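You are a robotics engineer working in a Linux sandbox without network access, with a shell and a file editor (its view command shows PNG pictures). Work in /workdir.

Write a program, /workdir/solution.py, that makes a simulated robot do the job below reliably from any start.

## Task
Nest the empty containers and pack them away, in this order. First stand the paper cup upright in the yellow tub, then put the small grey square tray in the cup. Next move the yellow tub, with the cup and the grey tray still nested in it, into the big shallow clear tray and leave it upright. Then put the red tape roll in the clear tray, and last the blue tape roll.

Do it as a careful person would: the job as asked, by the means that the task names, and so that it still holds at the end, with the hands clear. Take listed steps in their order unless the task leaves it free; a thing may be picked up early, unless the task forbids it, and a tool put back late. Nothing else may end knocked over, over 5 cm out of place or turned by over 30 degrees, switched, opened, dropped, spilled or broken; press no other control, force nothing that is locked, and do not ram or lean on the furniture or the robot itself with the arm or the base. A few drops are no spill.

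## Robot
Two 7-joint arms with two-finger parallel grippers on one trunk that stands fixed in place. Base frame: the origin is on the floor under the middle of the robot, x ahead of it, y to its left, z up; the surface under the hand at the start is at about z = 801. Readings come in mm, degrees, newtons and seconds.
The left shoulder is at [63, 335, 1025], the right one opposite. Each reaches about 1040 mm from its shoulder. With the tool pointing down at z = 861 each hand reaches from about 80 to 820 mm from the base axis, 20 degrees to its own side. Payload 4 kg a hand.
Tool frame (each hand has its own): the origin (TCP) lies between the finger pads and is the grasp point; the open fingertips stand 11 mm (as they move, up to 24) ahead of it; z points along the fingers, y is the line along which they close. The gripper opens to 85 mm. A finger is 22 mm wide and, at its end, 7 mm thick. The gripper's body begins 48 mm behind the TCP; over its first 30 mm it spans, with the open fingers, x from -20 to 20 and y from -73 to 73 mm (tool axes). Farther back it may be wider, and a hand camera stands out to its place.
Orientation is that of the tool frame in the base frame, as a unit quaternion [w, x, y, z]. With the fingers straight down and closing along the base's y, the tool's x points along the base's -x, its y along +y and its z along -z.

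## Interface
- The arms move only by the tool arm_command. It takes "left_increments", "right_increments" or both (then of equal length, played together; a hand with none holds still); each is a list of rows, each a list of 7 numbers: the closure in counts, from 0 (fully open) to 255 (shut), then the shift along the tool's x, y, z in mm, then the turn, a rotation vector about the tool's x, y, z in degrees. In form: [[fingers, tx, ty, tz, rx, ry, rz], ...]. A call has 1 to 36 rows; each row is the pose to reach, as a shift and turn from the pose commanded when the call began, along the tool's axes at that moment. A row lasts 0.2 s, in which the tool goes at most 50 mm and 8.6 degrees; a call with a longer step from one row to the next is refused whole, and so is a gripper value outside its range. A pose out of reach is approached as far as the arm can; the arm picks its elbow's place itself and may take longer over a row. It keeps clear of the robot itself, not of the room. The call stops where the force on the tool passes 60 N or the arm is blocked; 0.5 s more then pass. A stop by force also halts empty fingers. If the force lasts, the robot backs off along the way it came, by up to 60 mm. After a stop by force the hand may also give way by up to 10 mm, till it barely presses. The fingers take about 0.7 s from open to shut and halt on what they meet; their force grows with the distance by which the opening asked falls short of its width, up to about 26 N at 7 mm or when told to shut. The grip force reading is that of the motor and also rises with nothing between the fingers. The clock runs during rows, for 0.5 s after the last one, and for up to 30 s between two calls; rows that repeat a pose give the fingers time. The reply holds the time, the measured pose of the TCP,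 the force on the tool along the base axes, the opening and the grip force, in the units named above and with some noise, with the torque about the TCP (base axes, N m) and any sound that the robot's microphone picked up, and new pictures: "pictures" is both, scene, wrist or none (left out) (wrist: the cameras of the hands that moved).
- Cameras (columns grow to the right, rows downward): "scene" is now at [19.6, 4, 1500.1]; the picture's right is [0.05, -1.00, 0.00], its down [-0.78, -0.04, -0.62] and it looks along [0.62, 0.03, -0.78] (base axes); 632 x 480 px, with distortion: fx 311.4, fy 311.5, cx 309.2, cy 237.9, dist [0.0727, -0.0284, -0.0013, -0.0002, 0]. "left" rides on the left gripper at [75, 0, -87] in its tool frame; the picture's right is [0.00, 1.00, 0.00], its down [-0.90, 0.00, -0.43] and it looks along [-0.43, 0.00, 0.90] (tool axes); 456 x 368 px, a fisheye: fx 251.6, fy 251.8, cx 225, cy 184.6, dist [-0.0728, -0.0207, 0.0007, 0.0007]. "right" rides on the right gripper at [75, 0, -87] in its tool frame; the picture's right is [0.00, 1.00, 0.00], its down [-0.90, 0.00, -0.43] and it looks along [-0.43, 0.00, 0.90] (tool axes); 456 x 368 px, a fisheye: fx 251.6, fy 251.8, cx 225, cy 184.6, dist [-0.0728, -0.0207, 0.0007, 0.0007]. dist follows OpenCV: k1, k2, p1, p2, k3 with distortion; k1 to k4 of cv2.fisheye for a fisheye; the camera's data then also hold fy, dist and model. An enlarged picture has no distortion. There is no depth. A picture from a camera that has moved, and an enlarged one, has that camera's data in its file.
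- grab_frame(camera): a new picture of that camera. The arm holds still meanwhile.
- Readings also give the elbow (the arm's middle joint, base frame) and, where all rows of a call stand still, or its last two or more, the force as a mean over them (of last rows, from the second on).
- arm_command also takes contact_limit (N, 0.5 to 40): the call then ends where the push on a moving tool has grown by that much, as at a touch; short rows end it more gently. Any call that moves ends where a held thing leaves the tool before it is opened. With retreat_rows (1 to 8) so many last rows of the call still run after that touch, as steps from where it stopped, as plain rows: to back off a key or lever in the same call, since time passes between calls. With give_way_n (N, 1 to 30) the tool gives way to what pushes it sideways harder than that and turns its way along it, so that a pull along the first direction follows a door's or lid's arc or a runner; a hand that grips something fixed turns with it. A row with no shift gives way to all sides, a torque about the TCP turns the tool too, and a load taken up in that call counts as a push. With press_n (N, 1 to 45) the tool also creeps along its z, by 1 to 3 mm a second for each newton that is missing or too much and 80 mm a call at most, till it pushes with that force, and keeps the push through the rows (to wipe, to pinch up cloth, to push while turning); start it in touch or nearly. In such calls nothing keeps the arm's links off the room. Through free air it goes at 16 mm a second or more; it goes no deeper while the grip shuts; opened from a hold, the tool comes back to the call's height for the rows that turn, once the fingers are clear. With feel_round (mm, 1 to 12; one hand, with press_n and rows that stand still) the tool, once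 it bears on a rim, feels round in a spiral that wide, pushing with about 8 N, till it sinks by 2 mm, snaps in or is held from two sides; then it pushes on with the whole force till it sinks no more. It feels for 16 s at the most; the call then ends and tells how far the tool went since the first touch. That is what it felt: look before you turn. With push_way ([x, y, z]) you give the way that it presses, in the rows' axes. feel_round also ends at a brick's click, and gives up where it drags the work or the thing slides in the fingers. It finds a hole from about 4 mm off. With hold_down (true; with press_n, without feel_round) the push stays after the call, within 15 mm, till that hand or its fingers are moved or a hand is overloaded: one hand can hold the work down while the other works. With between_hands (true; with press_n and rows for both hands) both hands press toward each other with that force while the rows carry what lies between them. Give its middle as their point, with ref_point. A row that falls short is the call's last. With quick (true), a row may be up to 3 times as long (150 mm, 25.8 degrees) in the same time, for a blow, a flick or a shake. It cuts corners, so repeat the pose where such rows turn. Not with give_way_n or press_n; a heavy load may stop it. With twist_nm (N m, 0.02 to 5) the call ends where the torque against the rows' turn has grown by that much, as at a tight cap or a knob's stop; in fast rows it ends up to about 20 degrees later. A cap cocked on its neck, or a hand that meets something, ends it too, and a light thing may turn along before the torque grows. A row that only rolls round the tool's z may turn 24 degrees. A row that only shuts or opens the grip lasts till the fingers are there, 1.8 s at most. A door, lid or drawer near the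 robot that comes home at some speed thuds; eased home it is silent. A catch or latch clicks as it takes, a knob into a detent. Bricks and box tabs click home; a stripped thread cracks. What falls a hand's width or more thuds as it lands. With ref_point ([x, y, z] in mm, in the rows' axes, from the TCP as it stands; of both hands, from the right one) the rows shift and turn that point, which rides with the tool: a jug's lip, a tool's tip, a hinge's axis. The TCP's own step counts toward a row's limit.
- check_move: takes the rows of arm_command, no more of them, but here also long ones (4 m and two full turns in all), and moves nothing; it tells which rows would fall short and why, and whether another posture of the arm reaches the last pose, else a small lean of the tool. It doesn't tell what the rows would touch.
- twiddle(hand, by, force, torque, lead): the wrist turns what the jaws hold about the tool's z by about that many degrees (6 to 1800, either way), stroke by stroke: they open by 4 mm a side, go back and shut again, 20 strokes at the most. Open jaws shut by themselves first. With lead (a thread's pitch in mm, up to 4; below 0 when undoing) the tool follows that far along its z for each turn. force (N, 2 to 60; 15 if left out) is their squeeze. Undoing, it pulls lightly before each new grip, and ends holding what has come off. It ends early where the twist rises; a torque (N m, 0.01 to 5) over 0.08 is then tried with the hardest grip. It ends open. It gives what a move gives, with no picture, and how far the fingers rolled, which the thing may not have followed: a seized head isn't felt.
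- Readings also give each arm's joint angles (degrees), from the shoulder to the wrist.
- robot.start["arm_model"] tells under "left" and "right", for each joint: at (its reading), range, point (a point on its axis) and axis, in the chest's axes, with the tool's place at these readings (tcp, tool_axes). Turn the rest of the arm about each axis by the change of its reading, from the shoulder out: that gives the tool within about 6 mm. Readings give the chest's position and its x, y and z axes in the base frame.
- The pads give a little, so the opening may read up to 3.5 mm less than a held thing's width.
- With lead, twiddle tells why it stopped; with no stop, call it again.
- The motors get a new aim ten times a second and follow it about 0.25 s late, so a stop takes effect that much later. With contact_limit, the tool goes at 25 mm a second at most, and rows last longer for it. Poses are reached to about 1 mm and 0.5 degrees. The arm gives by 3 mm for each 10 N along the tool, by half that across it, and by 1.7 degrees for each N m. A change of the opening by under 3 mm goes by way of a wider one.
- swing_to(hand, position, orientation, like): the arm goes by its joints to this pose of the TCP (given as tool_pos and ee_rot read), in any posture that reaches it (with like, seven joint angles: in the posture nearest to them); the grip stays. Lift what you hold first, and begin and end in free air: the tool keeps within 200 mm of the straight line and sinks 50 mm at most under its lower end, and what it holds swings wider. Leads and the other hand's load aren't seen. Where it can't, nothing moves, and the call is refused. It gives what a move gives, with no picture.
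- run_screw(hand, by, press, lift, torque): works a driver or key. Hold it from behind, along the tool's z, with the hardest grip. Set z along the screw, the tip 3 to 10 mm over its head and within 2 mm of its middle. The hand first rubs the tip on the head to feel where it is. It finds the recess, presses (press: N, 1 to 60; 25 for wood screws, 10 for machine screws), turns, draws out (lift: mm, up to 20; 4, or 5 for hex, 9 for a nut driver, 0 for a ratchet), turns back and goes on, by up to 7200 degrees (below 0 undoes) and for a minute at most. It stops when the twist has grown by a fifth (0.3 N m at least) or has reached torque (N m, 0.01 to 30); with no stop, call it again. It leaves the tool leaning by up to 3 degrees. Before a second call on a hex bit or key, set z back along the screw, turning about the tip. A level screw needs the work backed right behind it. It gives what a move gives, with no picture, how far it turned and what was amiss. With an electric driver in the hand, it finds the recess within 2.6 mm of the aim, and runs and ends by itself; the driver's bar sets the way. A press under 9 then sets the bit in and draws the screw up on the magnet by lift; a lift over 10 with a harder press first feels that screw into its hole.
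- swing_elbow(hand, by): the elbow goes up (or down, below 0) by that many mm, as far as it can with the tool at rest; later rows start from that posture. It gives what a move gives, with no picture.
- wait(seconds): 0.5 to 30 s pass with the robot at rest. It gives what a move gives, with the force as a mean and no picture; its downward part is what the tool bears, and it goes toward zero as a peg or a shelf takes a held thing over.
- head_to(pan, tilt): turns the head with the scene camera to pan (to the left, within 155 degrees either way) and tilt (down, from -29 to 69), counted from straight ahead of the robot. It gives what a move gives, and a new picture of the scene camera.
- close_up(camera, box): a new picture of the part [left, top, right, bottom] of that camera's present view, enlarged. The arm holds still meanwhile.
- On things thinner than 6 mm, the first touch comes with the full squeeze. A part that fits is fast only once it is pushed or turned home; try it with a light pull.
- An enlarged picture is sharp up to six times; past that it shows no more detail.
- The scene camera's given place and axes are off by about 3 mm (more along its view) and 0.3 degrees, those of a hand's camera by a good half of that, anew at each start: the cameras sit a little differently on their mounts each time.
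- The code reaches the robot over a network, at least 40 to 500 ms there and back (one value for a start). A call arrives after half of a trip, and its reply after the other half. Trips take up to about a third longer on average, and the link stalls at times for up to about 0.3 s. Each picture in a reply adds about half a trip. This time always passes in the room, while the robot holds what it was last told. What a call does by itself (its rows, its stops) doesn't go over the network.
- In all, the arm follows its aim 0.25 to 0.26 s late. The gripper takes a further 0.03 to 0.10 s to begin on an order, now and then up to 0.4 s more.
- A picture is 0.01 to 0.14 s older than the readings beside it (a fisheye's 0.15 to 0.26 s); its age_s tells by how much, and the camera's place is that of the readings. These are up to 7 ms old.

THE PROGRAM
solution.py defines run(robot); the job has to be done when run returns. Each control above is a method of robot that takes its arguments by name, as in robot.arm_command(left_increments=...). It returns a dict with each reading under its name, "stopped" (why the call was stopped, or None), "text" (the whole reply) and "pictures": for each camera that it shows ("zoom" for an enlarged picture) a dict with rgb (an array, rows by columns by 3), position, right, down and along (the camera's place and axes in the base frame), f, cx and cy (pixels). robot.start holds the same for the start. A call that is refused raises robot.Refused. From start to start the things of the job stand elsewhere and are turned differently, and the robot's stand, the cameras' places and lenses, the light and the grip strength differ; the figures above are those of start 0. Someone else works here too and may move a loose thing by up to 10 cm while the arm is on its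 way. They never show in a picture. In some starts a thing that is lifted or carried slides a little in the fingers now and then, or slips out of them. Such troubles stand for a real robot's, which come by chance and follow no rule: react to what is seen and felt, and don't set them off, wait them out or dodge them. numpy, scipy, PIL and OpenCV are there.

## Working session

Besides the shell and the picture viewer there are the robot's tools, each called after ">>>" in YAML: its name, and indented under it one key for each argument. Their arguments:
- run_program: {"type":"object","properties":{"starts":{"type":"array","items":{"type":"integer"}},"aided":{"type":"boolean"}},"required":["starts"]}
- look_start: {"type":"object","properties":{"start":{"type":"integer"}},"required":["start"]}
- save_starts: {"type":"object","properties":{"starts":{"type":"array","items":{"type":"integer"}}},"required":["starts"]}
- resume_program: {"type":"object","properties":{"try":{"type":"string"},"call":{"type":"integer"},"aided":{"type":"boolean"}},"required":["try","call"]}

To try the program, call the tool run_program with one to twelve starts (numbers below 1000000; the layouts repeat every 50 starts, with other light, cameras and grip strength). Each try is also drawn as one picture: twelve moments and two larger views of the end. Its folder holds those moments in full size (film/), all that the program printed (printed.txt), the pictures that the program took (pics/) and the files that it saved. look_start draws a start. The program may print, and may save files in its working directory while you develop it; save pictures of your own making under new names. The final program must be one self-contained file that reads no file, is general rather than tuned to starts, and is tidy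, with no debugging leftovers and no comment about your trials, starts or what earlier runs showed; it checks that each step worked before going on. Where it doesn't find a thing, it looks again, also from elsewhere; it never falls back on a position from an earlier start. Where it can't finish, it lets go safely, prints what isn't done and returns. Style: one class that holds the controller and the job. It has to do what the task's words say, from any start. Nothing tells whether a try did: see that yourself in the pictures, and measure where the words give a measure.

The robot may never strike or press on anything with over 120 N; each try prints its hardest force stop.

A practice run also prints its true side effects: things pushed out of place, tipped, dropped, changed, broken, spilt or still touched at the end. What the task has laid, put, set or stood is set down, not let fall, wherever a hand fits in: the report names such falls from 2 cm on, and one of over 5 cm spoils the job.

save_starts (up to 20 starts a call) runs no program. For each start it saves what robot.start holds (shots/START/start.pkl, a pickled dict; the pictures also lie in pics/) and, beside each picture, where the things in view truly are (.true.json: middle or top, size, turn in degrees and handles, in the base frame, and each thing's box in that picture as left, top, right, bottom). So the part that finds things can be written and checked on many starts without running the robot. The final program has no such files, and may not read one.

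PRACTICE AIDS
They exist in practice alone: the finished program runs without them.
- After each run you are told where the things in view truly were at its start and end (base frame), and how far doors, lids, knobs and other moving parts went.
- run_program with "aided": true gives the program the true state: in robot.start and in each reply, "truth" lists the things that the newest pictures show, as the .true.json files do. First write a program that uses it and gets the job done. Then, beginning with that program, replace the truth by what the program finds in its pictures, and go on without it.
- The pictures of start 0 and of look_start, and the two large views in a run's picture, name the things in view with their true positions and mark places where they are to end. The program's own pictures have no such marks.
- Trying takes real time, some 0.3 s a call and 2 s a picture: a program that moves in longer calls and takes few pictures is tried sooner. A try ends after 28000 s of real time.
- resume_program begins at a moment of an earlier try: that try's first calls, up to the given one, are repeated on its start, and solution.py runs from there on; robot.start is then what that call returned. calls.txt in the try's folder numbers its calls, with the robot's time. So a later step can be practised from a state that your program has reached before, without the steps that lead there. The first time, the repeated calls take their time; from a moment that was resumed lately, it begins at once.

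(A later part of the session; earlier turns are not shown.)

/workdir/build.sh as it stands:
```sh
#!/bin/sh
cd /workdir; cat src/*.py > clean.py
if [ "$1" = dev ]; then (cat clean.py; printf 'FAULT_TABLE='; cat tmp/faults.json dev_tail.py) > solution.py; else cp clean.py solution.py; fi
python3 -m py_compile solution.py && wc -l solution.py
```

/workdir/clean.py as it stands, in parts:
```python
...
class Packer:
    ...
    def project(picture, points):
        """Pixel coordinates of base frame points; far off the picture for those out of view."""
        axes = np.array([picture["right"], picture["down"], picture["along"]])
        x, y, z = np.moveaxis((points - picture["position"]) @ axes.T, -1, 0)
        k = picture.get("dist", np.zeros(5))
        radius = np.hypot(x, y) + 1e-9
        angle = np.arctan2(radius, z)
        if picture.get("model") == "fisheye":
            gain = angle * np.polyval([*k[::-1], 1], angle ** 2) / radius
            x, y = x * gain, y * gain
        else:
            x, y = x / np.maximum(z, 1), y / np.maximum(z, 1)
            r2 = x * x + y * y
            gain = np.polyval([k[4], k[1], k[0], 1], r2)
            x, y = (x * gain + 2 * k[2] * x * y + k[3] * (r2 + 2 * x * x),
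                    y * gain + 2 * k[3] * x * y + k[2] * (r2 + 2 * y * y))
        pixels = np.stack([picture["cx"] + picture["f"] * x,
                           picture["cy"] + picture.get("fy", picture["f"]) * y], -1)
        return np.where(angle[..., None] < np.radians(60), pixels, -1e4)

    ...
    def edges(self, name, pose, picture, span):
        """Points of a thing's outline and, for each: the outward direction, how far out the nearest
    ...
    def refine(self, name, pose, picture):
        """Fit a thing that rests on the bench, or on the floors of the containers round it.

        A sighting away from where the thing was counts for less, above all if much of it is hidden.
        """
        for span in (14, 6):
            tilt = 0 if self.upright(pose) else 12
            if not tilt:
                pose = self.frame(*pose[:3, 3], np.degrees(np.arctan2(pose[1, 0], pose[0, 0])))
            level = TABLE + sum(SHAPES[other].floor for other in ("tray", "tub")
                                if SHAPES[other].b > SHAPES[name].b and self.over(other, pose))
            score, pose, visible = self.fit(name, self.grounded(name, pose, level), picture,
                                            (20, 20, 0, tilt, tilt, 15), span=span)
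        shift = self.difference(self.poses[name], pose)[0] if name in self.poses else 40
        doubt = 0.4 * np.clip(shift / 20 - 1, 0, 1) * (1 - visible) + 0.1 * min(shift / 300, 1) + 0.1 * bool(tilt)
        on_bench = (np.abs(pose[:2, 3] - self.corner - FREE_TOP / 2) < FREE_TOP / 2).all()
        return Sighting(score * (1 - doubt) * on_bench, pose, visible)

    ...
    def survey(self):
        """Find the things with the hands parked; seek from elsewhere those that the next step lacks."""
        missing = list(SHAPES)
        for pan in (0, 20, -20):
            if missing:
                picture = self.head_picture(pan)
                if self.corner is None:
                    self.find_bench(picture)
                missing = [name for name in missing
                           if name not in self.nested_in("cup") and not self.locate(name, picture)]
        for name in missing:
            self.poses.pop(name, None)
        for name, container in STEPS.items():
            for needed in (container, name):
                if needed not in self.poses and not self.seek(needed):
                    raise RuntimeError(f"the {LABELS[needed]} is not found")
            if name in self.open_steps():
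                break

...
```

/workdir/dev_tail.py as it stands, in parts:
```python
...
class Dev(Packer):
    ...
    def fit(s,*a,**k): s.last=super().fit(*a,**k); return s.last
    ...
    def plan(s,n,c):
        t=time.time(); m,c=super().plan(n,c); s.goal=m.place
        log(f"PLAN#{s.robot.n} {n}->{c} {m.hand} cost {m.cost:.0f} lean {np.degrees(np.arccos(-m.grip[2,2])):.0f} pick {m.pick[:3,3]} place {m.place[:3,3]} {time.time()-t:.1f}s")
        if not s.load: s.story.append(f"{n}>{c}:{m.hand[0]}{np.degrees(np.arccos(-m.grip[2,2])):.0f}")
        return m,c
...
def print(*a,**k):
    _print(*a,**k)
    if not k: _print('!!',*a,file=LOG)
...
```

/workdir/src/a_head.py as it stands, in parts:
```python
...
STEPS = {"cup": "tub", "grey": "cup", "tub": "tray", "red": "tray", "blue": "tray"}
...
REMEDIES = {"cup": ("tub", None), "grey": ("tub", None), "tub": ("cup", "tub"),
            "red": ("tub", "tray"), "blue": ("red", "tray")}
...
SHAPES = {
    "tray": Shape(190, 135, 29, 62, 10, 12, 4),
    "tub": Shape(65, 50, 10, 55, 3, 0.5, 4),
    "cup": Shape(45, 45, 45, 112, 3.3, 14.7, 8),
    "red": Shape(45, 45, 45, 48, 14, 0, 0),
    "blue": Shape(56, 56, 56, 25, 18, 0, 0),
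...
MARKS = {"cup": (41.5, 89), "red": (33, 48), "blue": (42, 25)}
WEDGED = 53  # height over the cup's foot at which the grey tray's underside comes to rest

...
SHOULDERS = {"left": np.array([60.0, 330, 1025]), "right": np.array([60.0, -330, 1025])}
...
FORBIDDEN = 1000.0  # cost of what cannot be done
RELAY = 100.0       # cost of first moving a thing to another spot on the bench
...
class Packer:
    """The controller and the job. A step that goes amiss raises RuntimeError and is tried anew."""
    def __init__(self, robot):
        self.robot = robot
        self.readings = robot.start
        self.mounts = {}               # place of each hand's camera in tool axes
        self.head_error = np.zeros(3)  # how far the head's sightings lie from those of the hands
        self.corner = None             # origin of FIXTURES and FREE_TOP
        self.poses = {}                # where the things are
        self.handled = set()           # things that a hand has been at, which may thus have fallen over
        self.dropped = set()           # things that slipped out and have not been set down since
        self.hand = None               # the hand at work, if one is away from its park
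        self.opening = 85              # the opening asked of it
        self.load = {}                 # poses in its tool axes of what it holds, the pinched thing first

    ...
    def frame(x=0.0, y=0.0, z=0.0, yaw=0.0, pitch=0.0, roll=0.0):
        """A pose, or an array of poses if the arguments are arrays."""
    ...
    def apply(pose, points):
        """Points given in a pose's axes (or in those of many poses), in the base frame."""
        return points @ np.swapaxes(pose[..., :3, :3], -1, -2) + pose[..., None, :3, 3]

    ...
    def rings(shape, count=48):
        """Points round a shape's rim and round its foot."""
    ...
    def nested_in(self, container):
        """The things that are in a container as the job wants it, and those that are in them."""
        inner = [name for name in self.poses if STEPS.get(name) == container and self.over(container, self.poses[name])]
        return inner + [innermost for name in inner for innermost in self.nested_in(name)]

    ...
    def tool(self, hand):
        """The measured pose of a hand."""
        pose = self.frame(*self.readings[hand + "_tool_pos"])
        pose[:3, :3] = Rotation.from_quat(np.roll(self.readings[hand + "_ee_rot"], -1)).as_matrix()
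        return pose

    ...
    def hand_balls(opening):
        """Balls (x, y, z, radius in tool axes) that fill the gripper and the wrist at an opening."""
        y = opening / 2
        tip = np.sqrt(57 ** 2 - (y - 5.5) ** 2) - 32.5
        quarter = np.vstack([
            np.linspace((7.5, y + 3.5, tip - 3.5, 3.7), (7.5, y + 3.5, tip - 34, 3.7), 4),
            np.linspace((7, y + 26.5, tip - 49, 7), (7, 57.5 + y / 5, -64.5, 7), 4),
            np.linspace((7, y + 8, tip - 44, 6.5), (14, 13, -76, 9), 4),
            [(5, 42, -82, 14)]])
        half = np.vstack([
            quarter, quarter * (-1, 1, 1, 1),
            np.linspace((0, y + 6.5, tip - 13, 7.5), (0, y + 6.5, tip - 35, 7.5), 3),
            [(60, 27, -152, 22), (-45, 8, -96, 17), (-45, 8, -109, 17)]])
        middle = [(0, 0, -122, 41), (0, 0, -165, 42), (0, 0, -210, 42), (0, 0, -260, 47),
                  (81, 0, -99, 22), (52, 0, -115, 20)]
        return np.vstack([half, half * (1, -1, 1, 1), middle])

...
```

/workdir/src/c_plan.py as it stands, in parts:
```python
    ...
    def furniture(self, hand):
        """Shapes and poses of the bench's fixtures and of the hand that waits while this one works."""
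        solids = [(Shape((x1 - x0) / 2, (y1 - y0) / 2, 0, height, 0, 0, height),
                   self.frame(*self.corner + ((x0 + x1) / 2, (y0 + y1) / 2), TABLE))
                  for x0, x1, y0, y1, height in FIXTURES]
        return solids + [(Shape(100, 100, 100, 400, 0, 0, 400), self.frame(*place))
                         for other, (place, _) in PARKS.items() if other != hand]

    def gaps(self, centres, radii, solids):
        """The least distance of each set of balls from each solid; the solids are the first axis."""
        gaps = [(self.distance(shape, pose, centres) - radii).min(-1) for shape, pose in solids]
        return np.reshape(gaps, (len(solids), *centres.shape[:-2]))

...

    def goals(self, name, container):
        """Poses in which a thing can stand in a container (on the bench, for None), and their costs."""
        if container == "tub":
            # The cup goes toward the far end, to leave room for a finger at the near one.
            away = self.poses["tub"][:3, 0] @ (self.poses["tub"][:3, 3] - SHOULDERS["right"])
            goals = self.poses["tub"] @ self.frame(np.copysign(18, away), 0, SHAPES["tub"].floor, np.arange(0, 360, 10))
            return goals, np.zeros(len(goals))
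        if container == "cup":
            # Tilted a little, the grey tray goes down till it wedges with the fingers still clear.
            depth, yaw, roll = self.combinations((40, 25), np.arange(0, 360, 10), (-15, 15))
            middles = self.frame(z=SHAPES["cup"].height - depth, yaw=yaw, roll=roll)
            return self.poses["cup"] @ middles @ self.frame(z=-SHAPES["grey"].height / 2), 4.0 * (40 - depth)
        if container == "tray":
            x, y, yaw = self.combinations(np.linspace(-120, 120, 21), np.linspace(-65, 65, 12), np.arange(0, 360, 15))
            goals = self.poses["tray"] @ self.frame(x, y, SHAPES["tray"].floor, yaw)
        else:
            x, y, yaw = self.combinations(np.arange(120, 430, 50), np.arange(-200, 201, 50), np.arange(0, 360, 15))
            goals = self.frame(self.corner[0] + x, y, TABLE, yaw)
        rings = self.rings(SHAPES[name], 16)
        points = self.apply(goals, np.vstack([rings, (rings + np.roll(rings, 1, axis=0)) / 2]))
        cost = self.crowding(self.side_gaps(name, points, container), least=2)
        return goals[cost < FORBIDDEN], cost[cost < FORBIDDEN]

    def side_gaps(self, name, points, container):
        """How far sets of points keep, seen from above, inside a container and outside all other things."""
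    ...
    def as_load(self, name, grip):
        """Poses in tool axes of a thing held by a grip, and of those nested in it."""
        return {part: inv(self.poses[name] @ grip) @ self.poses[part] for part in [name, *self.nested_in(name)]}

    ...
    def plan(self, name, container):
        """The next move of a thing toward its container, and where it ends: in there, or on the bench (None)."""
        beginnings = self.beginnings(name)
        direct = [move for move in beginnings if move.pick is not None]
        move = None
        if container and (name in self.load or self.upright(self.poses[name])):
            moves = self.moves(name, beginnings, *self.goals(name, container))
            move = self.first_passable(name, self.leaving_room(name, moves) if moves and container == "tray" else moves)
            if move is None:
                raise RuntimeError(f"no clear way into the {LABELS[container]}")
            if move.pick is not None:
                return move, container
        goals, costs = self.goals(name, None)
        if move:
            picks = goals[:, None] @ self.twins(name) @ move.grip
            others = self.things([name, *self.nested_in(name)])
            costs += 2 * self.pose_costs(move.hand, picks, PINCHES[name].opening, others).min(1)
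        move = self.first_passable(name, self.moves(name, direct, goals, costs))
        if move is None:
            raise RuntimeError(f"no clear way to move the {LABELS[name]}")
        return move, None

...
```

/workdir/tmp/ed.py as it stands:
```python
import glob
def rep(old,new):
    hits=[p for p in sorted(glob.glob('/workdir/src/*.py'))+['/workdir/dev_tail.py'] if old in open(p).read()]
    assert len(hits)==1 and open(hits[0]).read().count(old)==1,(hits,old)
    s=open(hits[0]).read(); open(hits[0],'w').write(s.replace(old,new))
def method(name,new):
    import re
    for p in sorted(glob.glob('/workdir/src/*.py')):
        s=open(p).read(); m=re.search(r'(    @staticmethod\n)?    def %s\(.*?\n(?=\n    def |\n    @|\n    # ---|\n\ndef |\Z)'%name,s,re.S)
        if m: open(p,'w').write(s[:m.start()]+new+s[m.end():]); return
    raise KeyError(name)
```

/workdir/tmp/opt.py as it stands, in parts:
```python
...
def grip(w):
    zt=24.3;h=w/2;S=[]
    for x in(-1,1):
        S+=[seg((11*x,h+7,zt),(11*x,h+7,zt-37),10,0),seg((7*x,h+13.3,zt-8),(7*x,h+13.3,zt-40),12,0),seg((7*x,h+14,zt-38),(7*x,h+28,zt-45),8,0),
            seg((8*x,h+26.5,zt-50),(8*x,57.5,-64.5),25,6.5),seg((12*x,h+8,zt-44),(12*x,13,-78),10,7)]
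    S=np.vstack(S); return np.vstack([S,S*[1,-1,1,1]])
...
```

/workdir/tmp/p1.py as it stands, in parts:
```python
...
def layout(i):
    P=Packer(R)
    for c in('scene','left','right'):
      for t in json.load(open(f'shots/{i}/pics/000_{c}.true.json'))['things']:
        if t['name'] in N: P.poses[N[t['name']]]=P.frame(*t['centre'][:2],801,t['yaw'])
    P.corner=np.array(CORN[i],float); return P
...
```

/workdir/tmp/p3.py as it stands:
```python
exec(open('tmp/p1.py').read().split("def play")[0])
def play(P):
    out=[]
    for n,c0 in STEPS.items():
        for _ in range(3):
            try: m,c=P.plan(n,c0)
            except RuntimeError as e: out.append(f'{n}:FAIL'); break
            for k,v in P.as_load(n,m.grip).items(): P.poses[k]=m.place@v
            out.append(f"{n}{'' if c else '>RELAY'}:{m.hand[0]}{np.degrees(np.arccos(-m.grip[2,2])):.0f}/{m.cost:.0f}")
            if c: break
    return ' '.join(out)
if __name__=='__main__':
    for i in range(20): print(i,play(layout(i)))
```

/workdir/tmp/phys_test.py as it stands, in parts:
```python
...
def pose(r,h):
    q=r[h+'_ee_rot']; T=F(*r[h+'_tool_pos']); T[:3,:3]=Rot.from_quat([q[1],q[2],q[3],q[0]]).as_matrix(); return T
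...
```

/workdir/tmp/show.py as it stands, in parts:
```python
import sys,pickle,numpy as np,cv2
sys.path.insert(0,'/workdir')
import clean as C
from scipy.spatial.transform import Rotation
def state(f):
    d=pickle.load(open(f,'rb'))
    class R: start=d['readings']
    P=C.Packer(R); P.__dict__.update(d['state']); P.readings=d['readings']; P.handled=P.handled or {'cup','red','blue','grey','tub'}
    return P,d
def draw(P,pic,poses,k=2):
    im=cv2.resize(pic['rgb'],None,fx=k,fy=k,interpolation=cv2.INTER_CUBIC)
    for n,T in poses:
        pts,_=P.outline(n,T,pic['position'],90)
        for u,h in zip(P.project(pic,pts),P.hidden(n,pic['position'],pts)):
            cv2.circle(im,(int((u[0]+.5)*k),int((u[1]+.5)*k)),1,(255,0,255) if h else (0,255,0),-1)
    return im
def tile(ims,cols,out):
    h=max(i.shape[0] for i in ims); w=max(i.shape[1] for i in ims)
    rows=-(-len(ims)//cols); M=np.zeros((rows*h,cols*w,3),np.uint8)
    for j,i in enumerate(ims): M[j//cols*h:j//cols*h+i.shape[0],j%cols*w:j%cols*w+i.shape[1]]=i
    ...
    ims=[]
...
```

```bash
cd /workdir && cat > tmp/p5.py <<'E'
exec(open('tmp/p1.py').read().split("def play")[0])
L=[layout(i) for i in range(20)]
def rand(seed):
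    g=np.random.default_rng(seed); P=Packer(R); B=L[g.integers(20)]; P.corner=B.corner
    for n in SHAPES:
        for _ in range(999):
            S=L[g.integers(20)]; T=P.frame(*(S.poses[n][:2,3]-S.corner+P.corner+g.normal(0,25,2)),801,g.uniform(0,360))
            pts=P.apply(T,P.rings(SHAPES[n])); pts=np.vstack([pts,(pts+np.roll(pts,1,0))/2])
            if pts[:,0].min()<P.corner[0] or pts[:,1].min()<P.corner[1]+10 or T[0,3]>1010: continue
            if P.gaps(pts,0,P.furniture('left')).min()<30: continue
            if P.side_gaps(n,pts[None],None).min()>35: break
        P.poses[n]=T
    return P
def play(P):
    out=[]
    for _ in range(12):
        op=[n for n,c in STEPS.items() if n not in P.nested_in(c)]
        if not op: return ' '.join(out)
        n=op[0]
        try: m,c=P.plan(n,STEPS[n])
        except RuntimeError as e:
            out.append(f'{n}:REMEDY'); n,c=REMEDIES[n]
            try: m,c=P.plan(n,c)
            except RuntimeError as e: break
        for k,v in P.as_load(n,m.grip).items(): P.poses[k]=m.place@v
        out.append(f"{n}{'' if c else '>RELAY'}:{m.hand[0]}{np.degrees(np.arccos(-m.grip[2,2])):.0f}/{m.cost:.0f}")
    return ' '.join(out)+' FAIL'
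if __name__=='__main__':
    for i in range(int(sys.argv[1]),int(sys.argv[2])):
        P=rand(i); d=' '.join(f"{n} {P.poses[n][0,3]:.0f},{P.poses[n][1,3]:.0f}"+(f"/{np.degrees(np.arctan2(P.poses[n][1,0],P.poses[n][0,0]))%180:.0f}" if n in('tub','tray') else '') for n in SHAPES)
        print(i,play(P),'|',d,flush=True)
E
export OMP_NUM_THREADS=1; (python3 tmp/p5.py 0 70 > tmp/r1.txt &  python3 tmp/p5.py 70 140 > tmp/r2.txt; wait); grep -h -E "REMEDY|FAIL" tmp/r1.txt tmp/r2.txt; cat tmp/r1.txt tmp/r2.txt | grep -c RELAY
```

```text
44 cup:l17/28 grey:l12/133 tub:REMEDY cup:l17/34 tub:REMEDY cup:l17/34 tub:REMEDY cup:l17/34 tub:REMEDY cup:l17/34 tub:REMEDY cup:l17/34 tub:REMEDY cup:l17/34 tub:REMEDY cup:l17/34 tub:REMEDY cup:l17/34 tub:REMEDY cup:l17/34 tub:REMEDY cup:l17/34 FAIL | tray 951,-95/169 tub 426,62/122 cup 502,-117 red 717,300 blue 404,-263 grey 475,300
22
```

```bash
cd /workdir/tmp && python3 - <<'E'
from ed import *
rep('''            # The cup goes toward the far end, to leave room for a finger at the near one.
            away = self.poses["tub"][:3, 0] @ (self.poses["tub"][:3, 3] - SHOULDERS["right"])
            goals = self.poses["tub"] @ self.frame(np.copysign(18, away), 0, SHAPES["tub"].floor, np.arange(0, 360, 10))
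            return goals, np.zeros(len(goals))
''','''            goals = self.cup_seat(self.cup_end) @ self.frame(yaw=np.arange(0, 360, 10))
            return goals, np.zeros(len(goals))
''')
rep('''    def goals(self, name, container):
''','''    def cup_seat(self, end):
        """The cup's pose at that end of the tub which lies in a direction; a finger fits in at the other."""
        return self.poses["tub"] @ self.frame(np.copysign(18, self.poses["tub"][:3, 0] @ end), 0, SHAPES["tub"].floor)

    def carrying_cost(self, end):
        """What it would cost to take the tub to the clear tray with the cup at one end of it."""
        cup, self.poses["cup"] = self.poses["cup"], self.cup_seat(end)
        try:
            move, container = self.plan("tub", "tray")
            return move.cost + (0 if container else 2 * RELAY)
        except RuntimeError:
            return FORBIDDEN
        finally:
            self.poses["cup"] = cup

    def goals(self, name, container):
''')
rep('''        self.handled = set() ''','''        self.cup_end = None            # the way from the tub's middle to where the cup is to stand
        self.handled = set() ''')
rep("for needed in (container, name):",'for needed in ("tray", container, name):')
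rep('''        beginnings = self.beginnings(name)
        direct =''','''        if container == "tub" and not self.load:
            self.cup_end = min(np.outer((1, -1), self.poses["tub"][:3, 0]), key=self.carrying_cost)
        beginnings = self.beginnings(name)
        direct =''')
rep('''        t=time.time(); m,c=super().plan(n,c); s.goal=m.place
''','''        if getattr(s,'deep',0): return super().plan(n,c)
        t=time.time(); s.deep=1
        try: m,c=super().plan(n,c); s.goal=m.place
        finally: s.deep=0
''')
E
cd ..; ./build.sh dev; export OMP_NUM_THREADS=1; python3 tmp/p5.py 44 45 & python3 tmp/p3.py; wait
```

```text
1133 solution.py
44 cup:l17/27 grey:l12/134 tub>RELAY:l15/103 tub:r50/110 red:r47/101 blue:l40/124 | tray 951,-95/169 tub 426,62/122 cup 502,-117 red 717,300 blue 404,-263 grey 475,300
0 cup:r17/28 grey:l12/135 tub:r36/130 red:l47/101 blue:l40/135
1 cup:r17/27 grey:l12/132 tub:r36/121 red:r54/109 blue:r30/136
2 cup:l17/28 grey:r12/150 tub:r29/99 red:r30/63 blue:l30/112
3 cup:l17/28 grey:l12/131 tub>RELAY:l22/191 tub:r58/157 red:r40/101 blue:l40/130
4 cup:r17/27 grey:l12/134 tub:r29/87 red:r47/74 blue:r15/92
5 cup:r17/27 grey:r12/135 tub>RELAY:l15/99 tub:r50/128 red:l40/98 blue:l40/152
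6 cup:r17/27 grey:l12/131 tub>RELAY:l29/126 tub:r50/112 red>RELAY:l15/41 red:r40/72 blue:r30/154
7 cup:r8/29 grey:l12/134 tub:r36/127 red:r40/78 blue:r15/154
8 cup:r17/27 grey:r12/136 tub:r36/137 red:r40/72 blue:r15/109
9 cup:r17/27 grey:l12/136 tub:r29/92 red:r47/76 blue:r30/134
10 cup:r8/28 grey:l12/136 tub>RELAY:r29/184 tub:r50/127 red:r40/83 blue:r30/127
11 cup:r17/27 grey:r12/136 tub:l29/88 red:l30/57 blue:r15/92
12 cup:r17/29 grey:r12/133 tub:r36/94 red:r54/102 blue:r30/101
13 cup:r8/33 grey:l12/136 tub>RELAY:l29/161 tub:r50/111 red:r47/93 blue:l47/154
14 cup:l17/29 grey:l12/137 tub:r22/72 red:l30/60 blue:r15/89
15 cup:r17/29 grey:l12/132 tub:r29/115 red:l40/75 blue:r15/105
16 cup:r17/27 grey:l12/135 tub:r15/66 red:r40/60 blue:r15/88
17 cup:r17/30 grey:l12/134 tub:r22/83 red:r54/102 blue:l40/116
18 cup:r17/27 grey:l12/132 tub:r22/97 red:l40/81 blue:l40/126
19 cup:r17/28 grey:l12/133 tub:r36/153 red:r30/69 blue:r15/144
```

```bash
cd /workdir/tmp && python3 - <<'E'
from ed import *
method('carrying_cost','''    def carrying_cost(self, end):
        """What it would cost to take the tub to the clear tray with the cup at one end of it."""
        present, seat = self.poses, self.cup_seat(end)
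        self.poses = dict(present, cup=seat, grey=seat @ self.frame(z=WEDGED))
        try:
            move, container = self.plan("tub", "tray")
            return move.cost + (0 if container else 2 * RELAY)
        except RuntimeError:
            return FORBIDDEN
        finally:
            self.poses = present
''')
E
cd ..; ./build.sh dev; grep -h -E "see#.* (left|right) tray" runs/01[012]*/log.txt | awk '{$1="";print}' | sed -E 's/ +/ /g; s/\[[^]]*\] ERR//' | cut -c1-60 | paste - - - ; grep -E "see#.* tray" runs/011_start105/log.txt
```

```text
1134 solution.py
 right tray q0.76 ok  [-1.1 0. 0. ] yaw -0.1 tilt 0/0	 right tray q0.97 ok  [ 0.7 -0.5 0. ] yaw -0.5 tilt 0/0	 right tray q0.99 ok  [0.6 1.7 0. ] yaw -0.4 tilt 0/0
 right tray q0.84 ok  [0.8 0.2 0. ] yaw -0.7 tilt 0/0	 right tray q0.89 ok  [-1.3 -0.3 0. ] yaw -0.9 tilt 0/0	 right tray q1.00 ok  [ 0.1 -0. 0. ] yaw -0.2 tilt 0/0
 right tray q0.95 ok  [0.3 0.2 0. ] yaw -0.4 tilt 0/0	 left tray q0.94 ok  [ 1.6 -0.5 0. ] yaw -0.5 tilt 0/0	 right tray q0.92 ok  [ 1.1 -1.6 0. ] yaw -0.1 tilt 0/0
 right tray q0.99 ok  [ 0.3 -0. 0. ] yaw -0.4 tilt 0/0	 right tray q0.90 ok  [ 0.4 -1. 0. ] yaw 0.3 tilt 0/0	 right tray q0.96 ok  [ 2. -0.1 0. ] yaw 0.2 tilt 0/0
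 left tray q0.99 ok  [ 1.9 -0.3 0. ] yaw 0.1 tilt 0/0	 left tray q0.99 ok  [13.5 1. 0. ] yaw 0.1 tilt 0/0	 left tray q0.92 ok  [23.5 1.5 0. ] yaw 0.1 tilt 0/0
 right tray q0.83 ok  [0.5 0.4 0. ] yaw 0.1 tilt 0/0	 right tray q0.99 ok  [-0.5 1.2 0. ] yaw 0.2 tilt 0/0	 right tray q0.90 ok  [-0.1 2.9 0. ] yaw 0.1 tilt 0/0
 right tray q0.96 ok  [-2.2 1.2 0. ] yaw -0.5 tilt 0/0	 right tray q0.95 ok  [-0.8 1.8 0. ] yaw -0.2 tilt 0/0	 right tray q0.85 ok  [-1.3 1.8 0. ] yaw -0.7 tilt 0/0
 right tray q0.88 ok  [-1.8 1.9 0. ] yaw -0.5 tilt 0/0	 right tray q1.00 ok  [0.9 0.9 0. ] yaw -0.3 tilt 0/0	 right tray q1.00 ok  [1.4 1.9 0. ] yaw -0.3 tilt 0/0
 right tray q1.00 ok  [0.5 0.5 0. ] yaw -0.3 tilt 0/0	 right tray q1.00 ok  [-1. -0.4 0. ] yaw 0.1 tilt 0/0	 right tray q1.00 ok  [-0.7 -0.5 0. ] yaw 0.1 tilt 0/0
 right tray q1.00 ok  [-1. -0.5 0. ] yaw 0.1 tilt 0/0	 right tray q0.86 ok  [-3.2 -1.7 0. ] yaw -1.2 tilt 0/0	 left tray q0.97 ok  [ 1.1 -1.4 0. ] yaw 0.2 tilt 0/0
 right tray q0.94 ok  [ 0.6 -0.3 0. ] yaw 0.4 tilt 0/0	 right tray q0.97 ok  [-0.3 0.1 0. ] yaw 0.9 tilt 0/0	 right tray q0.93 ok  [0.7 0.2 0. ] yaw 0.2 tilt 0/0
 right tray q0.97 ok  [0.4 0. 0. ] yaw 0.4 tilt 0/0	 right tray q1.00 ok  [1.6 1.1 0. ] yaw -0.3 tilt 0/0	 right tray q0.83 ok  [0.6 1.8 0. ] yaw -0.6 tilt 0/0
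 right tray q0.94 ok  [0.5 0.7 0. ] yaw -0.5 tilt 0/0	 left tray q0.81 ok  [ 0.8 -0.4 0. ] yaw 0.5 tilt 0/0	 left tray q0.94 ok  [ 0.6 -0.2 0. ] yaw 0.9 tilt 0/0
 right tray q0.95 ok  [1.2 1. 0. ] yaw 0.3 tilt 0/0	 right tray q0.97 ok  [0.8 1.4 0. ] yaw 0.4 tilt 0/0	 right tray q0.97 ok  [1.7 0.6 0. ] yaw 0.3 tilt 0/0
 left tray q0.89 ok  [0.9 0.9 0. ] yaw 0.2 tilt 0/0	 right tray q0.91 ok  [-0.3 0. 0. ] yaw 0.4 tilt 0/0	 right tray q0.99 ok  [1.8 0.7 0. ] yaw 1.1 tilt 0/0
 left tray q0.98 ok  [0.2 0.1 0. ] yaw 0.4 tilt 0/0	 right tray q0.97 ok  [0.8 1.5 0. ] yaw 0.8 tilt 0/0	 right tray q0.90 ok  [-2.6 0.6 0. ] yaw 0.2 tilt 0/0
 right tray q0.84 ok  [ 2.4 -0.2 0. ] yaw -1.0 tilt 0/0	 right tray q0.83 ok  [1.1 0.1 0. ] yaw 0.3 tilt 0/0	 right tray q0.95 ok  [-0.2 -0.6 0. ] yaw 0.4 tilt 0/0
 right tray q1.00 ok  [ 0.3 -0.3 0. ] yaw 0.4 tilt 0/0	 right tray q0.91 ok  [-0.1 0.2 0. ] yaw 0.2 tilt 0/0	 right tray q0.99 ok  [1.1 1.3 0. ] yaw -0.0 tilt 0/0
 left tray q0.97 ok  [ 1.7 -0.2 0. ] yaw 0.4 tilt 0/0	 right tray q0.76 ok  [0.7 1.2 0. ] yaw 0.4 tilt 0/0	 left tray q0.99 ok  [-0.2 0.2 0. ] yaw -0.2 tilt 0/0
 left tray q0.97 ok  [-0.4 -0.1 0. ] yaw -0.4 tilt 0/0	 right tray q1.00 ok  [ 1.3 -0.6 0. ] yaw 0.4 tilt 0/0	 right tray q1.00 ok  [ 1.6 -0.8 0. ] yaw 0.4 tilt 0/0
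 right tray q0.99 ok  [-0.1 -0.7 0. ] yaw 0.5 tilt 0/0		
  see#4 head tray q0.98 ok [962.9 -32.6 832. ] ERR [2.9 2.4 0. ] yaw -0.0 tilt 0/0
  see#35 head tray q1.00 ok [960.9 -33.8 832. ] ERR [0.9 1.2 0. ] yaw -0.0 tilt 0/0
  see#70 head tray q0.99 ok [960.7 -35.5 832. ] ERR [ 0.7 -0.5  0. ] yaw -0.0 tilt 0/0
  see#103 head tray q1.00 ok [958.  -34.7 832. ] ERR [-2.   0.3  0. ] yaw -0.0 tilt 0/0
  see#126 right tray q0.96 ok [962.  -35.1 832. ] ERR [ 2.  -0.1  0. ] yaw 0.2 tilt 0/0
  see#136 head tray q1.00 ok [957.2 -35.2 832. ] ERR [-2.8 -0.2  0. ] yaw -0.0 tilt 0/0
  see#159 left tray q0.99 ok [961.9 -35.3 832. ] ERR [ 1.9 -0.3  0. ] yaw 0.1 tilt 0/0
  see#168 head tray q0.99 ok [959.1 -36.  832. ] ERR [-0.9 -1.   0. ] yaw -0.0 tilt 0/0
  see#193 left tray q0.99 ok [973.5 -34.  832. ] ERR [13.5  1.   0. ] yaw 0.1 tilt 0/0
  see#196 left tray q0.92 ok [983.5 -33.5 832. ] ERR [23.5  1.5  0. ] yaw 0.1 tilt 0/0
  see#206 head tray q0.98 ok [960.2 -35.2 832. ] ERR [ 0.2 -0.2  0. ] yaw -0.0 tilt 0/0
```

```bash
cd /workdir && python3 tmp/show.py 2 runs/011_start105/st193.pkl runs/011_start105/st196.pkl
```

```text
(no output)
```

View /workdir/tmp/show.png

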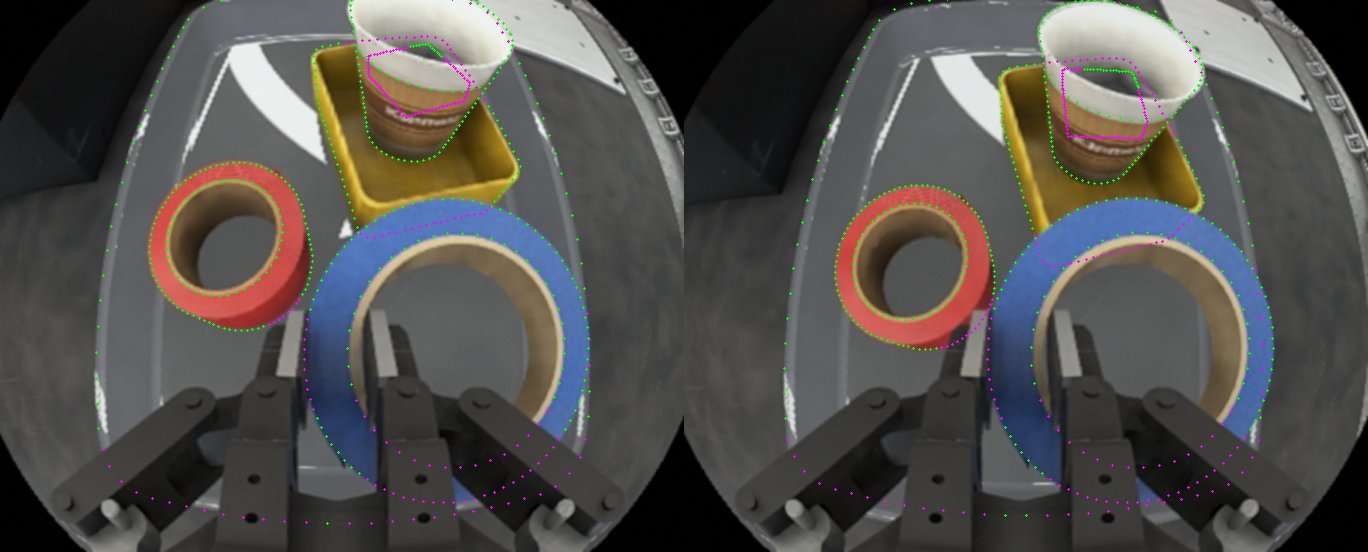

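```bash
cd /workdir/tmp && python3 - <<'E'
from ed import *
rep("[(5, 42, -82, 14)]])","[(5, 42, -82, 14), (12, 4, -83, 12)]])")
rep("np.radians(60), pixels","np.radians(55), pixels")
E
cd ..; ./build.sh dev; cat > tmp/t15.py <<'E'
from show import *
import glob
np.set_printoptions(precision=2,suppress=True,linewidth=200)
R=[]
for f in sorted(glob.glob('/workdir/runs/01[012]*/st*.pkl')):
    P,d=state(f); t=d['truth'].get('tray')
    if d['picture'].get('model')=='fisheye' and 'tray' in P.poses and np.linalg.norm(P.poses['tray'][:2,3]-P.tool(P.hand)[:2,3])<285:
        s=P.refine('tray',P.poses['tray'],d['picture']); e=np.linalg.norm(s.pose[:2,3]-t['centre'][:2]); R.append((s.score,e,s.visible))
        if e>3 or s.score<.8: print(f[14:],np.array(R[-1]))
print(len(R),np.mean(R,0))
E
cd tmp; python3 t15.py; cat t3.py
```

```text
1134 solution.py
010_start158/st090.pkl [0.78 0.93 0.38]
011_start104/st164.pkl [0.62 0.89 0.22]
011_start105/st193.pkl [ 0.99 13.56  0.44]
011_start105/st196.pkl [ 0.92 23.57  0.42]
011_start109/st187.pkl [0.87 3.22 0.36]
011_start110/st097.pkl [0.99 5.63 0.36]
011_start111/st157.pkl [0.47 5.05 0.17]
011_start111/st221.pkl [0.69 0.94 0.23]
012_start106/st147.pkl [0.73 2.29 0.26]
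012_start113/st132.pkl [0.76 1.42 0.29]
012_start114/st165.pkl [0.71 0.27 0.27]
012_start116/st018.pkl [0.93 4.39 0.47]
012_start116/st112.pkl [0.5  0.5  0.17]
012_start116/st177.pkl [0.77 0.22 0.26]
012_start118/st096.pkl [0.73 1.47 0.24]
61 [0.91 2.04 0.39]
from show import *
import glob
np.set_printoptions(precision=1,suppress=True,linewidth=200)
R={}
for f in sorted(glob.glob('/workdir/runs/'+(sys.argv[1] if len(sys.argv)>1 else '00[89]')+'*/st*.pkl')):
    P,d=state(f)
    if P.hand and P.load and d['picture'].get('model')=='fisheye':
        n=next(iter(P.load)); t=d['truth'][n]
        def err():
            T=P.poses[n]; return P.apply(T,np.array([[0,0,C.SHAPES[n].height/2+.5]]))[0]-t['centre'],np.degrees(np.arccos(min(T[2,2],1)))
        e0,t0=err(); P.check_load(d['picture']); e1,t1=err()
        R.setdefault(n,[]).append((np.linalg.norm(e0),np.linalg.norm(e1),abs(t1-t['tilt'])))
        if n!='grey' and (np.linalg.norm(e0)>4 or np.linalg.norm(e1)>2.5): print(f[14:],n,e0,round(t0),'->',e1,round(t1),t['tilt'])
for n,r in R.items(): r=np.array(r); print(n,len(r),r.mean(0),r.max(0))
```

```bash
cd /workdir/tmp && cat > t16.py <<'E'
from show import *
np.set_printoptions(precision=1,suppress=True,linewidth=200)
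P,d=state('/workdir/runs/011_start105/st193.pkl'); pic=d['picture']
pts,out,off,w,seen=P.edges('tray',P.poses['tray'],pic,14)
uv=P.project(pic,pts); T=np.linalg.inv(P.tool(P.hand)); eye=P.apply(T,pic['position'][None] if pic['position'].ndim==1 else pic['position'])[0]
print(eye)
for i in np.where(seen&(np.abs(out[:,0])>.15))[0]:
    p=P.apply(T,pts[i:i+1])[0]; r=p-eye; print(uv[i],out[i],round(off[i],1),round(w[i],2),'ray at x=20',eye+r*(20-eye[0])/r[0])
E
python3 t16.py
```

```text
[ 74.6   0.6 -87.2]
```

```bash
cd /workdir/tmp && sed -i 's/seen&(np.abs(out\[:,0\])>.15)/seen/' t16.py && python3 t16.py | cut -c1-110
```

```text
[ 74.6   0.6 -87.2]
[345.6  41.8] [ 0.  -0.8  0.6] -0.1 1.0 ray at x=20 [  20.  -135.1 -346.2]
[349.5  49.9] [ 0.  -0.8  0.6] -0.2 1.0 ray at x=20 [  20.  -169.2 -399.9]
[353.5  58.8] [ 0.  -0.8  0.6] -0.2 1.0 ray at x=20 [  20.  -226.2 -489.8]
[357.5  68.4] [ 0.  -0.8  0.6] -0.2 1.0 ray at x=20 [  20.  -341.2 -670.7]
[361.6  78.7] [ 0.  -0.8  0.6] -2.3 1.0 ray at x=20 [   20.   -692.2 -1223.3]
[365.7  89.9] [ 0.  -0.8  0.6] -0.9 1.0 ray at x=20 [   20.  25335.5 39754.8]
[369.8 102. ] [ 0.  -0.8  0.6] 0.6 1.0 ray at x=20 [ 20.  657.3 901.2]
[373.7 115. ] [ 0.  -0.8  0.6] -0.5 1.0 ray at x=20 [ 20.  333.2 391. ]
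[377.5 128.8] [ 0.  -0.8  0.6] -0.5 1.0 ray at x=20 [ 20.  223.3 218. ]
[381.  143.5] [ 0.  -0.8  0.6] -0.5 1.0 ray at x=20 [ 20.  168.  130.9]
[384.2 158.9] [ 0.  -0.8  0.6] -0.3 1.0 ray at x=20 [ 20.  134.6  78.4]
[387. 175.] [ 0.  -0.8  0.6] -0.5 1.0 ray at x=20 [ 20.  112.4  43.4]
[389.3 191.7] [ 0.  -0.8  0.6] -3.4 1.0 ray at x=20 [20.  96.5 18.3]
[392.5 260.5] [ 0.  -0.8  0.6] -2.8 1.0 ray at x=20 [ 20.   61.7 -36.5]
[391.6 277.1] [ 0.  -0.8  0.6] -2.9 1.0 ray at x=20 [ 20.   56.6 -44.5]
[ 65.4 285.4] [-0.   0.8  0.6] -2.0 1.0 ray at x=20 [ 20.  -50.4 -47.2]
[ 64.4 268.9] [-0.   0.8  0.6] 0.7 1.0 ray at x=20 [ 20.  -54.7 -39.9]
[ 63.9 251.9] [-0.   0.8  0.6] 1.4 1.0 ray at x=20 [ 20.  -59.9 -31.1]
[ 64.1 234.6] [-0.   0.8  0.6] 0.4 1.0 ray at x=20 [ 20.  -66.2 -20.6]
[ 65.  217.2] [-0.   0.8  0.6] 0.6 1.0 ray at x=20 [ 20.  -74.   -7.6]
[ 66.5 199.9] [-0.   0.8  0.6] 0.7 1.0 ray at x=20 [ 20.  -83.7   8.9]
[ 68.5 182.9] [-0.   0.8  0.6] 0.8 1.0 ray at x=20 [ 20.  -96.4  30.2]
[ 71.  166.4] [-0.   0.8  0.6] 0.9 1.0 ray at x=20 [  20.  -113.7   59.2]
[ 74.  150.6] [-0.   0.8  0.6] 1.0 1.0 ray at x=20 [  20.  -138.4  100.8]
[ 77.3 135.5] [-0.   0.8  0.6] 0.9 1.0 ray at x=20 [  20.  -176.7  165.2]
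[ 80.9 121.3] [-0.   0.8  0.6] 0.9 1.0 ray at x=20 [  20.  -244.3  278.8]
[ 84.7 107.9] [-0.   0.8  0.6] 1.5 1.0 ray at x=20 [  20.  -395.1  532.3]
[88.6 95.4] [-0.   0.8  0.6] 2.2 1.0 ray at x=20 [   20.  -1029.9  1599.6]
[92.6 83.7] [-0.   0.8  0.6] -0.0 1.0 ray at x=20 [   20.   1705.  -2998.2]
[96.5 73. ] [-0.   0.8  0.6] 1.4 1.0 ray at x=20 [  20.   467.  -916.9]
[100.5  63. ] [-0.   0.8  0.6] 1.5 1.0 ray at x=20 [  20.   270.7 -587. ]
[104.4  53.9] [-0.   0.8  0.6] 1.7 1.0 ray at x=20 [  20.   190.7 -452.5]
[108.1  45.4] [-0.   0.8  0.6] 1.6 1.0 ray at x=20 [  20.   147.2 -379.4]
[111.8  37.7] [-0.   0.8  0.6] 1.7 1.0 ray at x=20 [  20.   119.9 -333.6]
[115.4  30.5] [-0.   0.8  0.6] 1.8 1.0 ray at x=20 [  20.   101.2 -302.1]
[118.8  23.9] [-0.   0.8  0.6] 1.7 1.0 ray at x=20 [  20.    87.6 -279.1]
[122.1  17.9] [-0.   0.8  0.6] 1.7 1.0 ray at x=20 [  20.    77.2 -261.6]
[125.4  12.2] [0.1 0.7 0.7] 2.0 1.0 ray at x=20 [  20.    68.9 -247.7]
```

```bash
cd /workdir/tmp && python3 - <<'E'
from ed import *
rep("np.radians(55), pixels","np.radians(60), pixels")
rep("(20, 20, 0, tilt, tilt, 15)","(8, 8, 0, tilt, tilt, 15)")
E
../build.sh dev;  python3 t15.py; python3 t3.py '01[012]'
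```

```text
1134 solution.py
010_start158/st090.pkl [0.74 3.08 0.39]
011_start105/st196.pkl [ 0.9  12.7   0.42]
011_start111/st157.pkl [0.91 3.09 0.31]
012_start118/st096.pkl [0.76 1.28 0.26]
61 [0.94 1.51 0.44]
010_start51/st042.pkl cup [-0.4 -0.1  1.6] 1 -> [-2.5  0.2  0.8] 3 1
010_start52/st033.pkl cup [-0.5  0.1  1.4] 0 -> [-2.3  0.6  1.2] 2 2
010_start52/st036.pkl cup [-1.5  1.1  1.7] 0 -> [-2.6  1.5  1.5] 1 3
010_start55/st026.pkl cup [-1.9  0.1  2.3] 2 -> [-3.1  1.8  1. ] 4 2
011_start105/st026.pkl cup [ 0.2  0.5 -0.2] 1 -> [-2.8  1.4 -0.5] 4 1
011_start109/st026.pkl cup [-0.7 -0.4  0.4] 1 -> [-2.2 -1.5  1.2] 3 1
011_start111/st024.pkl cup [-1.6  0.4 -0.7] 0 -> [-3.8  2.7 -1. ] 5 0
011_start111/st027.pkl cup [-4.7  1.3 -0.7] 5 -> [-2.7  1.6 -1. ] 3 0
011_start111/st092.pkl cup [-1.7 -0.2 -1.2] 0 -> [-3.   1.  -0.7] 3 1
011_start111/st095.pkl cup [-2.3  1.3 -0.1] 3 -> [-1.6  1.8 -0.8] 3 1
012_start106/st026.pkl cup [-3.  -0.1  1. ] 0 -> [-4.2  0.9  0. ] 2 3
012_start115/st026.pkl cup [-3.  -1.   1.7] 1 -> [-6.3 -0.2  1.3] 5 3
012_start118/st027.pkl cup [-0.1  0.1  0. ] 1 -> [-4.1  0.6 -1. ] 6 2
012_start119/st097.pkl tub [1.5 1.  9.3] 0 -> [-0.5  0.5 -0.8] 7 7
cup 46 [1.6 1.8 1.1] [4.9 6.4 5. ]
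grey 120 [2.3 2.3 1.2] [ 6.9  6.9 12.9]
tub 43 [1.1 0.7 0.4] [9.4 1.5 1.1]
red 33 [1.4 0.9 0.9] [3.1 1.9 3.2]
blue 37 [1.  0.7 0.5] [2.7 1.2 1. ]
```

```bash
cd /workdir/tmp && cat > t17.py <<'E'
from show import *
import glob
np.set_printoptions(precision=2,suppress=True,linewidth=200)
cases=[]
for f in sorted(glob.glob('/workdir/runs/0[01][9012]*/st*.pkl')):
    try: P,d=state(f)
    except Exception: continue
    if P.hand and P.load and d['picture'].get('model')=='fisheye' and next(iter(P.load))=='cup': cases.append((P,d))
print(len(cases))
S=C.SHAPES['cup']
for r in (45,44.5,44,45.5):
  for lee in ((2,1,18,4,8,2),(2,1,18,4,3,2),(4,1,18,4,3,2),(3,1,18,2,2,2)):
    C.SHAPES['cup']=S._replace(a=r,b=r,corner=r,taper=S.taper+r-45); R=[]
    for P,d in cases:
        t=d['truth']['cup']; tips=P.tool(P.hand)@P.frame(z=14)
        pivot=P.frame(*tips[:3,3],np.degrees(np.arctan2(-tips[0,1],tips[1,1])))
        s,T,_=P.fit('cup',P.poses['cup'],d['picture'],lee,pivot,14)
        e=(P.apply(T,np.array([[0,0,56.5]]))[0]-t['centre'])@pivot[:3,:3]
        R.append((*e,np.linalg.norm(e),abs(np.degrees(np.arccos(min(T[2,2],1)))-t['tilt']),s))
    print(r,lee,np.mean(R,0),np.max(R,0)[3:5])
E
python3 t17.py
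```

```text
63
45 (2, 1, 18, 4, 8, 2) [ 0.96 -0.49  0.39  1.61  0.99  0.93] [6.43 4.95]
45 (2, 1, 18, 4, 3, 2) [ 0.66 -0.48  0.36  1.41  0.9   0.93] [5.42 5.29]
45 (4, 1, 18, 4, 3, 2) [ 0.65 -0.5   0.34  1.42  0.91  0.93] [5.42 5.3 ]
45 (3, 1, 18, 2, 2, 2) [ 0.57 -0.41  0.43  1.29  0.88  0.92] [5.09 4.97]
44.5 (2, 1, 18, 4, 8, 2) [ 0.79 -0.47  0.93  1.87  1.12  0.93] [6.16 5.36]
44.5 (2, 1, 18, 4, 3, 2) [ 0.38 -0.47  0.84  1.61  0.98  0.93] [5.07 4.65]
44.5 (4, 1, 18, 4, 3, 2) [ 0.29 -0.49  0.83  1.59  0.96  0.93] [4.98 4.61]
44.5 (3, 1, 18, 2, 2, 2) [ 0.25 -0.4   0.93  1.51  0.89  0.92] [4.8  5.22]
44 (2, 1, 18, 4, 8, 2) [ 0.83 -0.53  1.43  2.35  1.34  0.93] [6.03 6.08]
44 (2, 1, 18, 4, 3, 2) [ 0.13 -0.57  1.35  1.98  0.99  0.93] [4.9  5.66]
44 (4, 1, 18, 4, 3, 2) [ 0.02 -0.59  1.31  1.99  1.02  0.93] [4.98 5.93]
44 (3, 1, 18, 2, 2, 2) [-0.06 -0.39  1.47  1.89  0.87  0.92] [4.59 5.44]
45.5 (2, 1, 18, 4, 8, 2) [ 1.01 -0.43 -0.08  1.49  0.83  0.93] [6.68 3.06]
45.5 (2, 1, 18, 4, 3, 2) [ 0.86 -0.49 -0.12  1.39  0.85  0.93] [5.5  4.32]
45.5 (4, 1, 18, 4, 3, 2) [ 0.91 -0.52 -0.13  1.43  0.88  0.93] [5.6  4.32]
45.5 (3, 1, 18, 2, 2, 2) [ 0.87 -0.39 -0.06  1.32  0.89  0.92] [5.49 4.76]
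```

```bash
cd /workdir && sed -i 's/^WEDGED = 53 /WEDGED = 56 /' src/a_head.py && cat > tmp/faults.json <<'E'
{"154":[["cup",75]],"159":[["tub",170]],"162":[["red",130],["blue",90]],"164":[["cup",60],["blue",70]],"166":[["tub",130],["red",90]],"167":[["grey",70],["red",160]]}
E
./build.sh dev
```

```text
1134 solution.py
```

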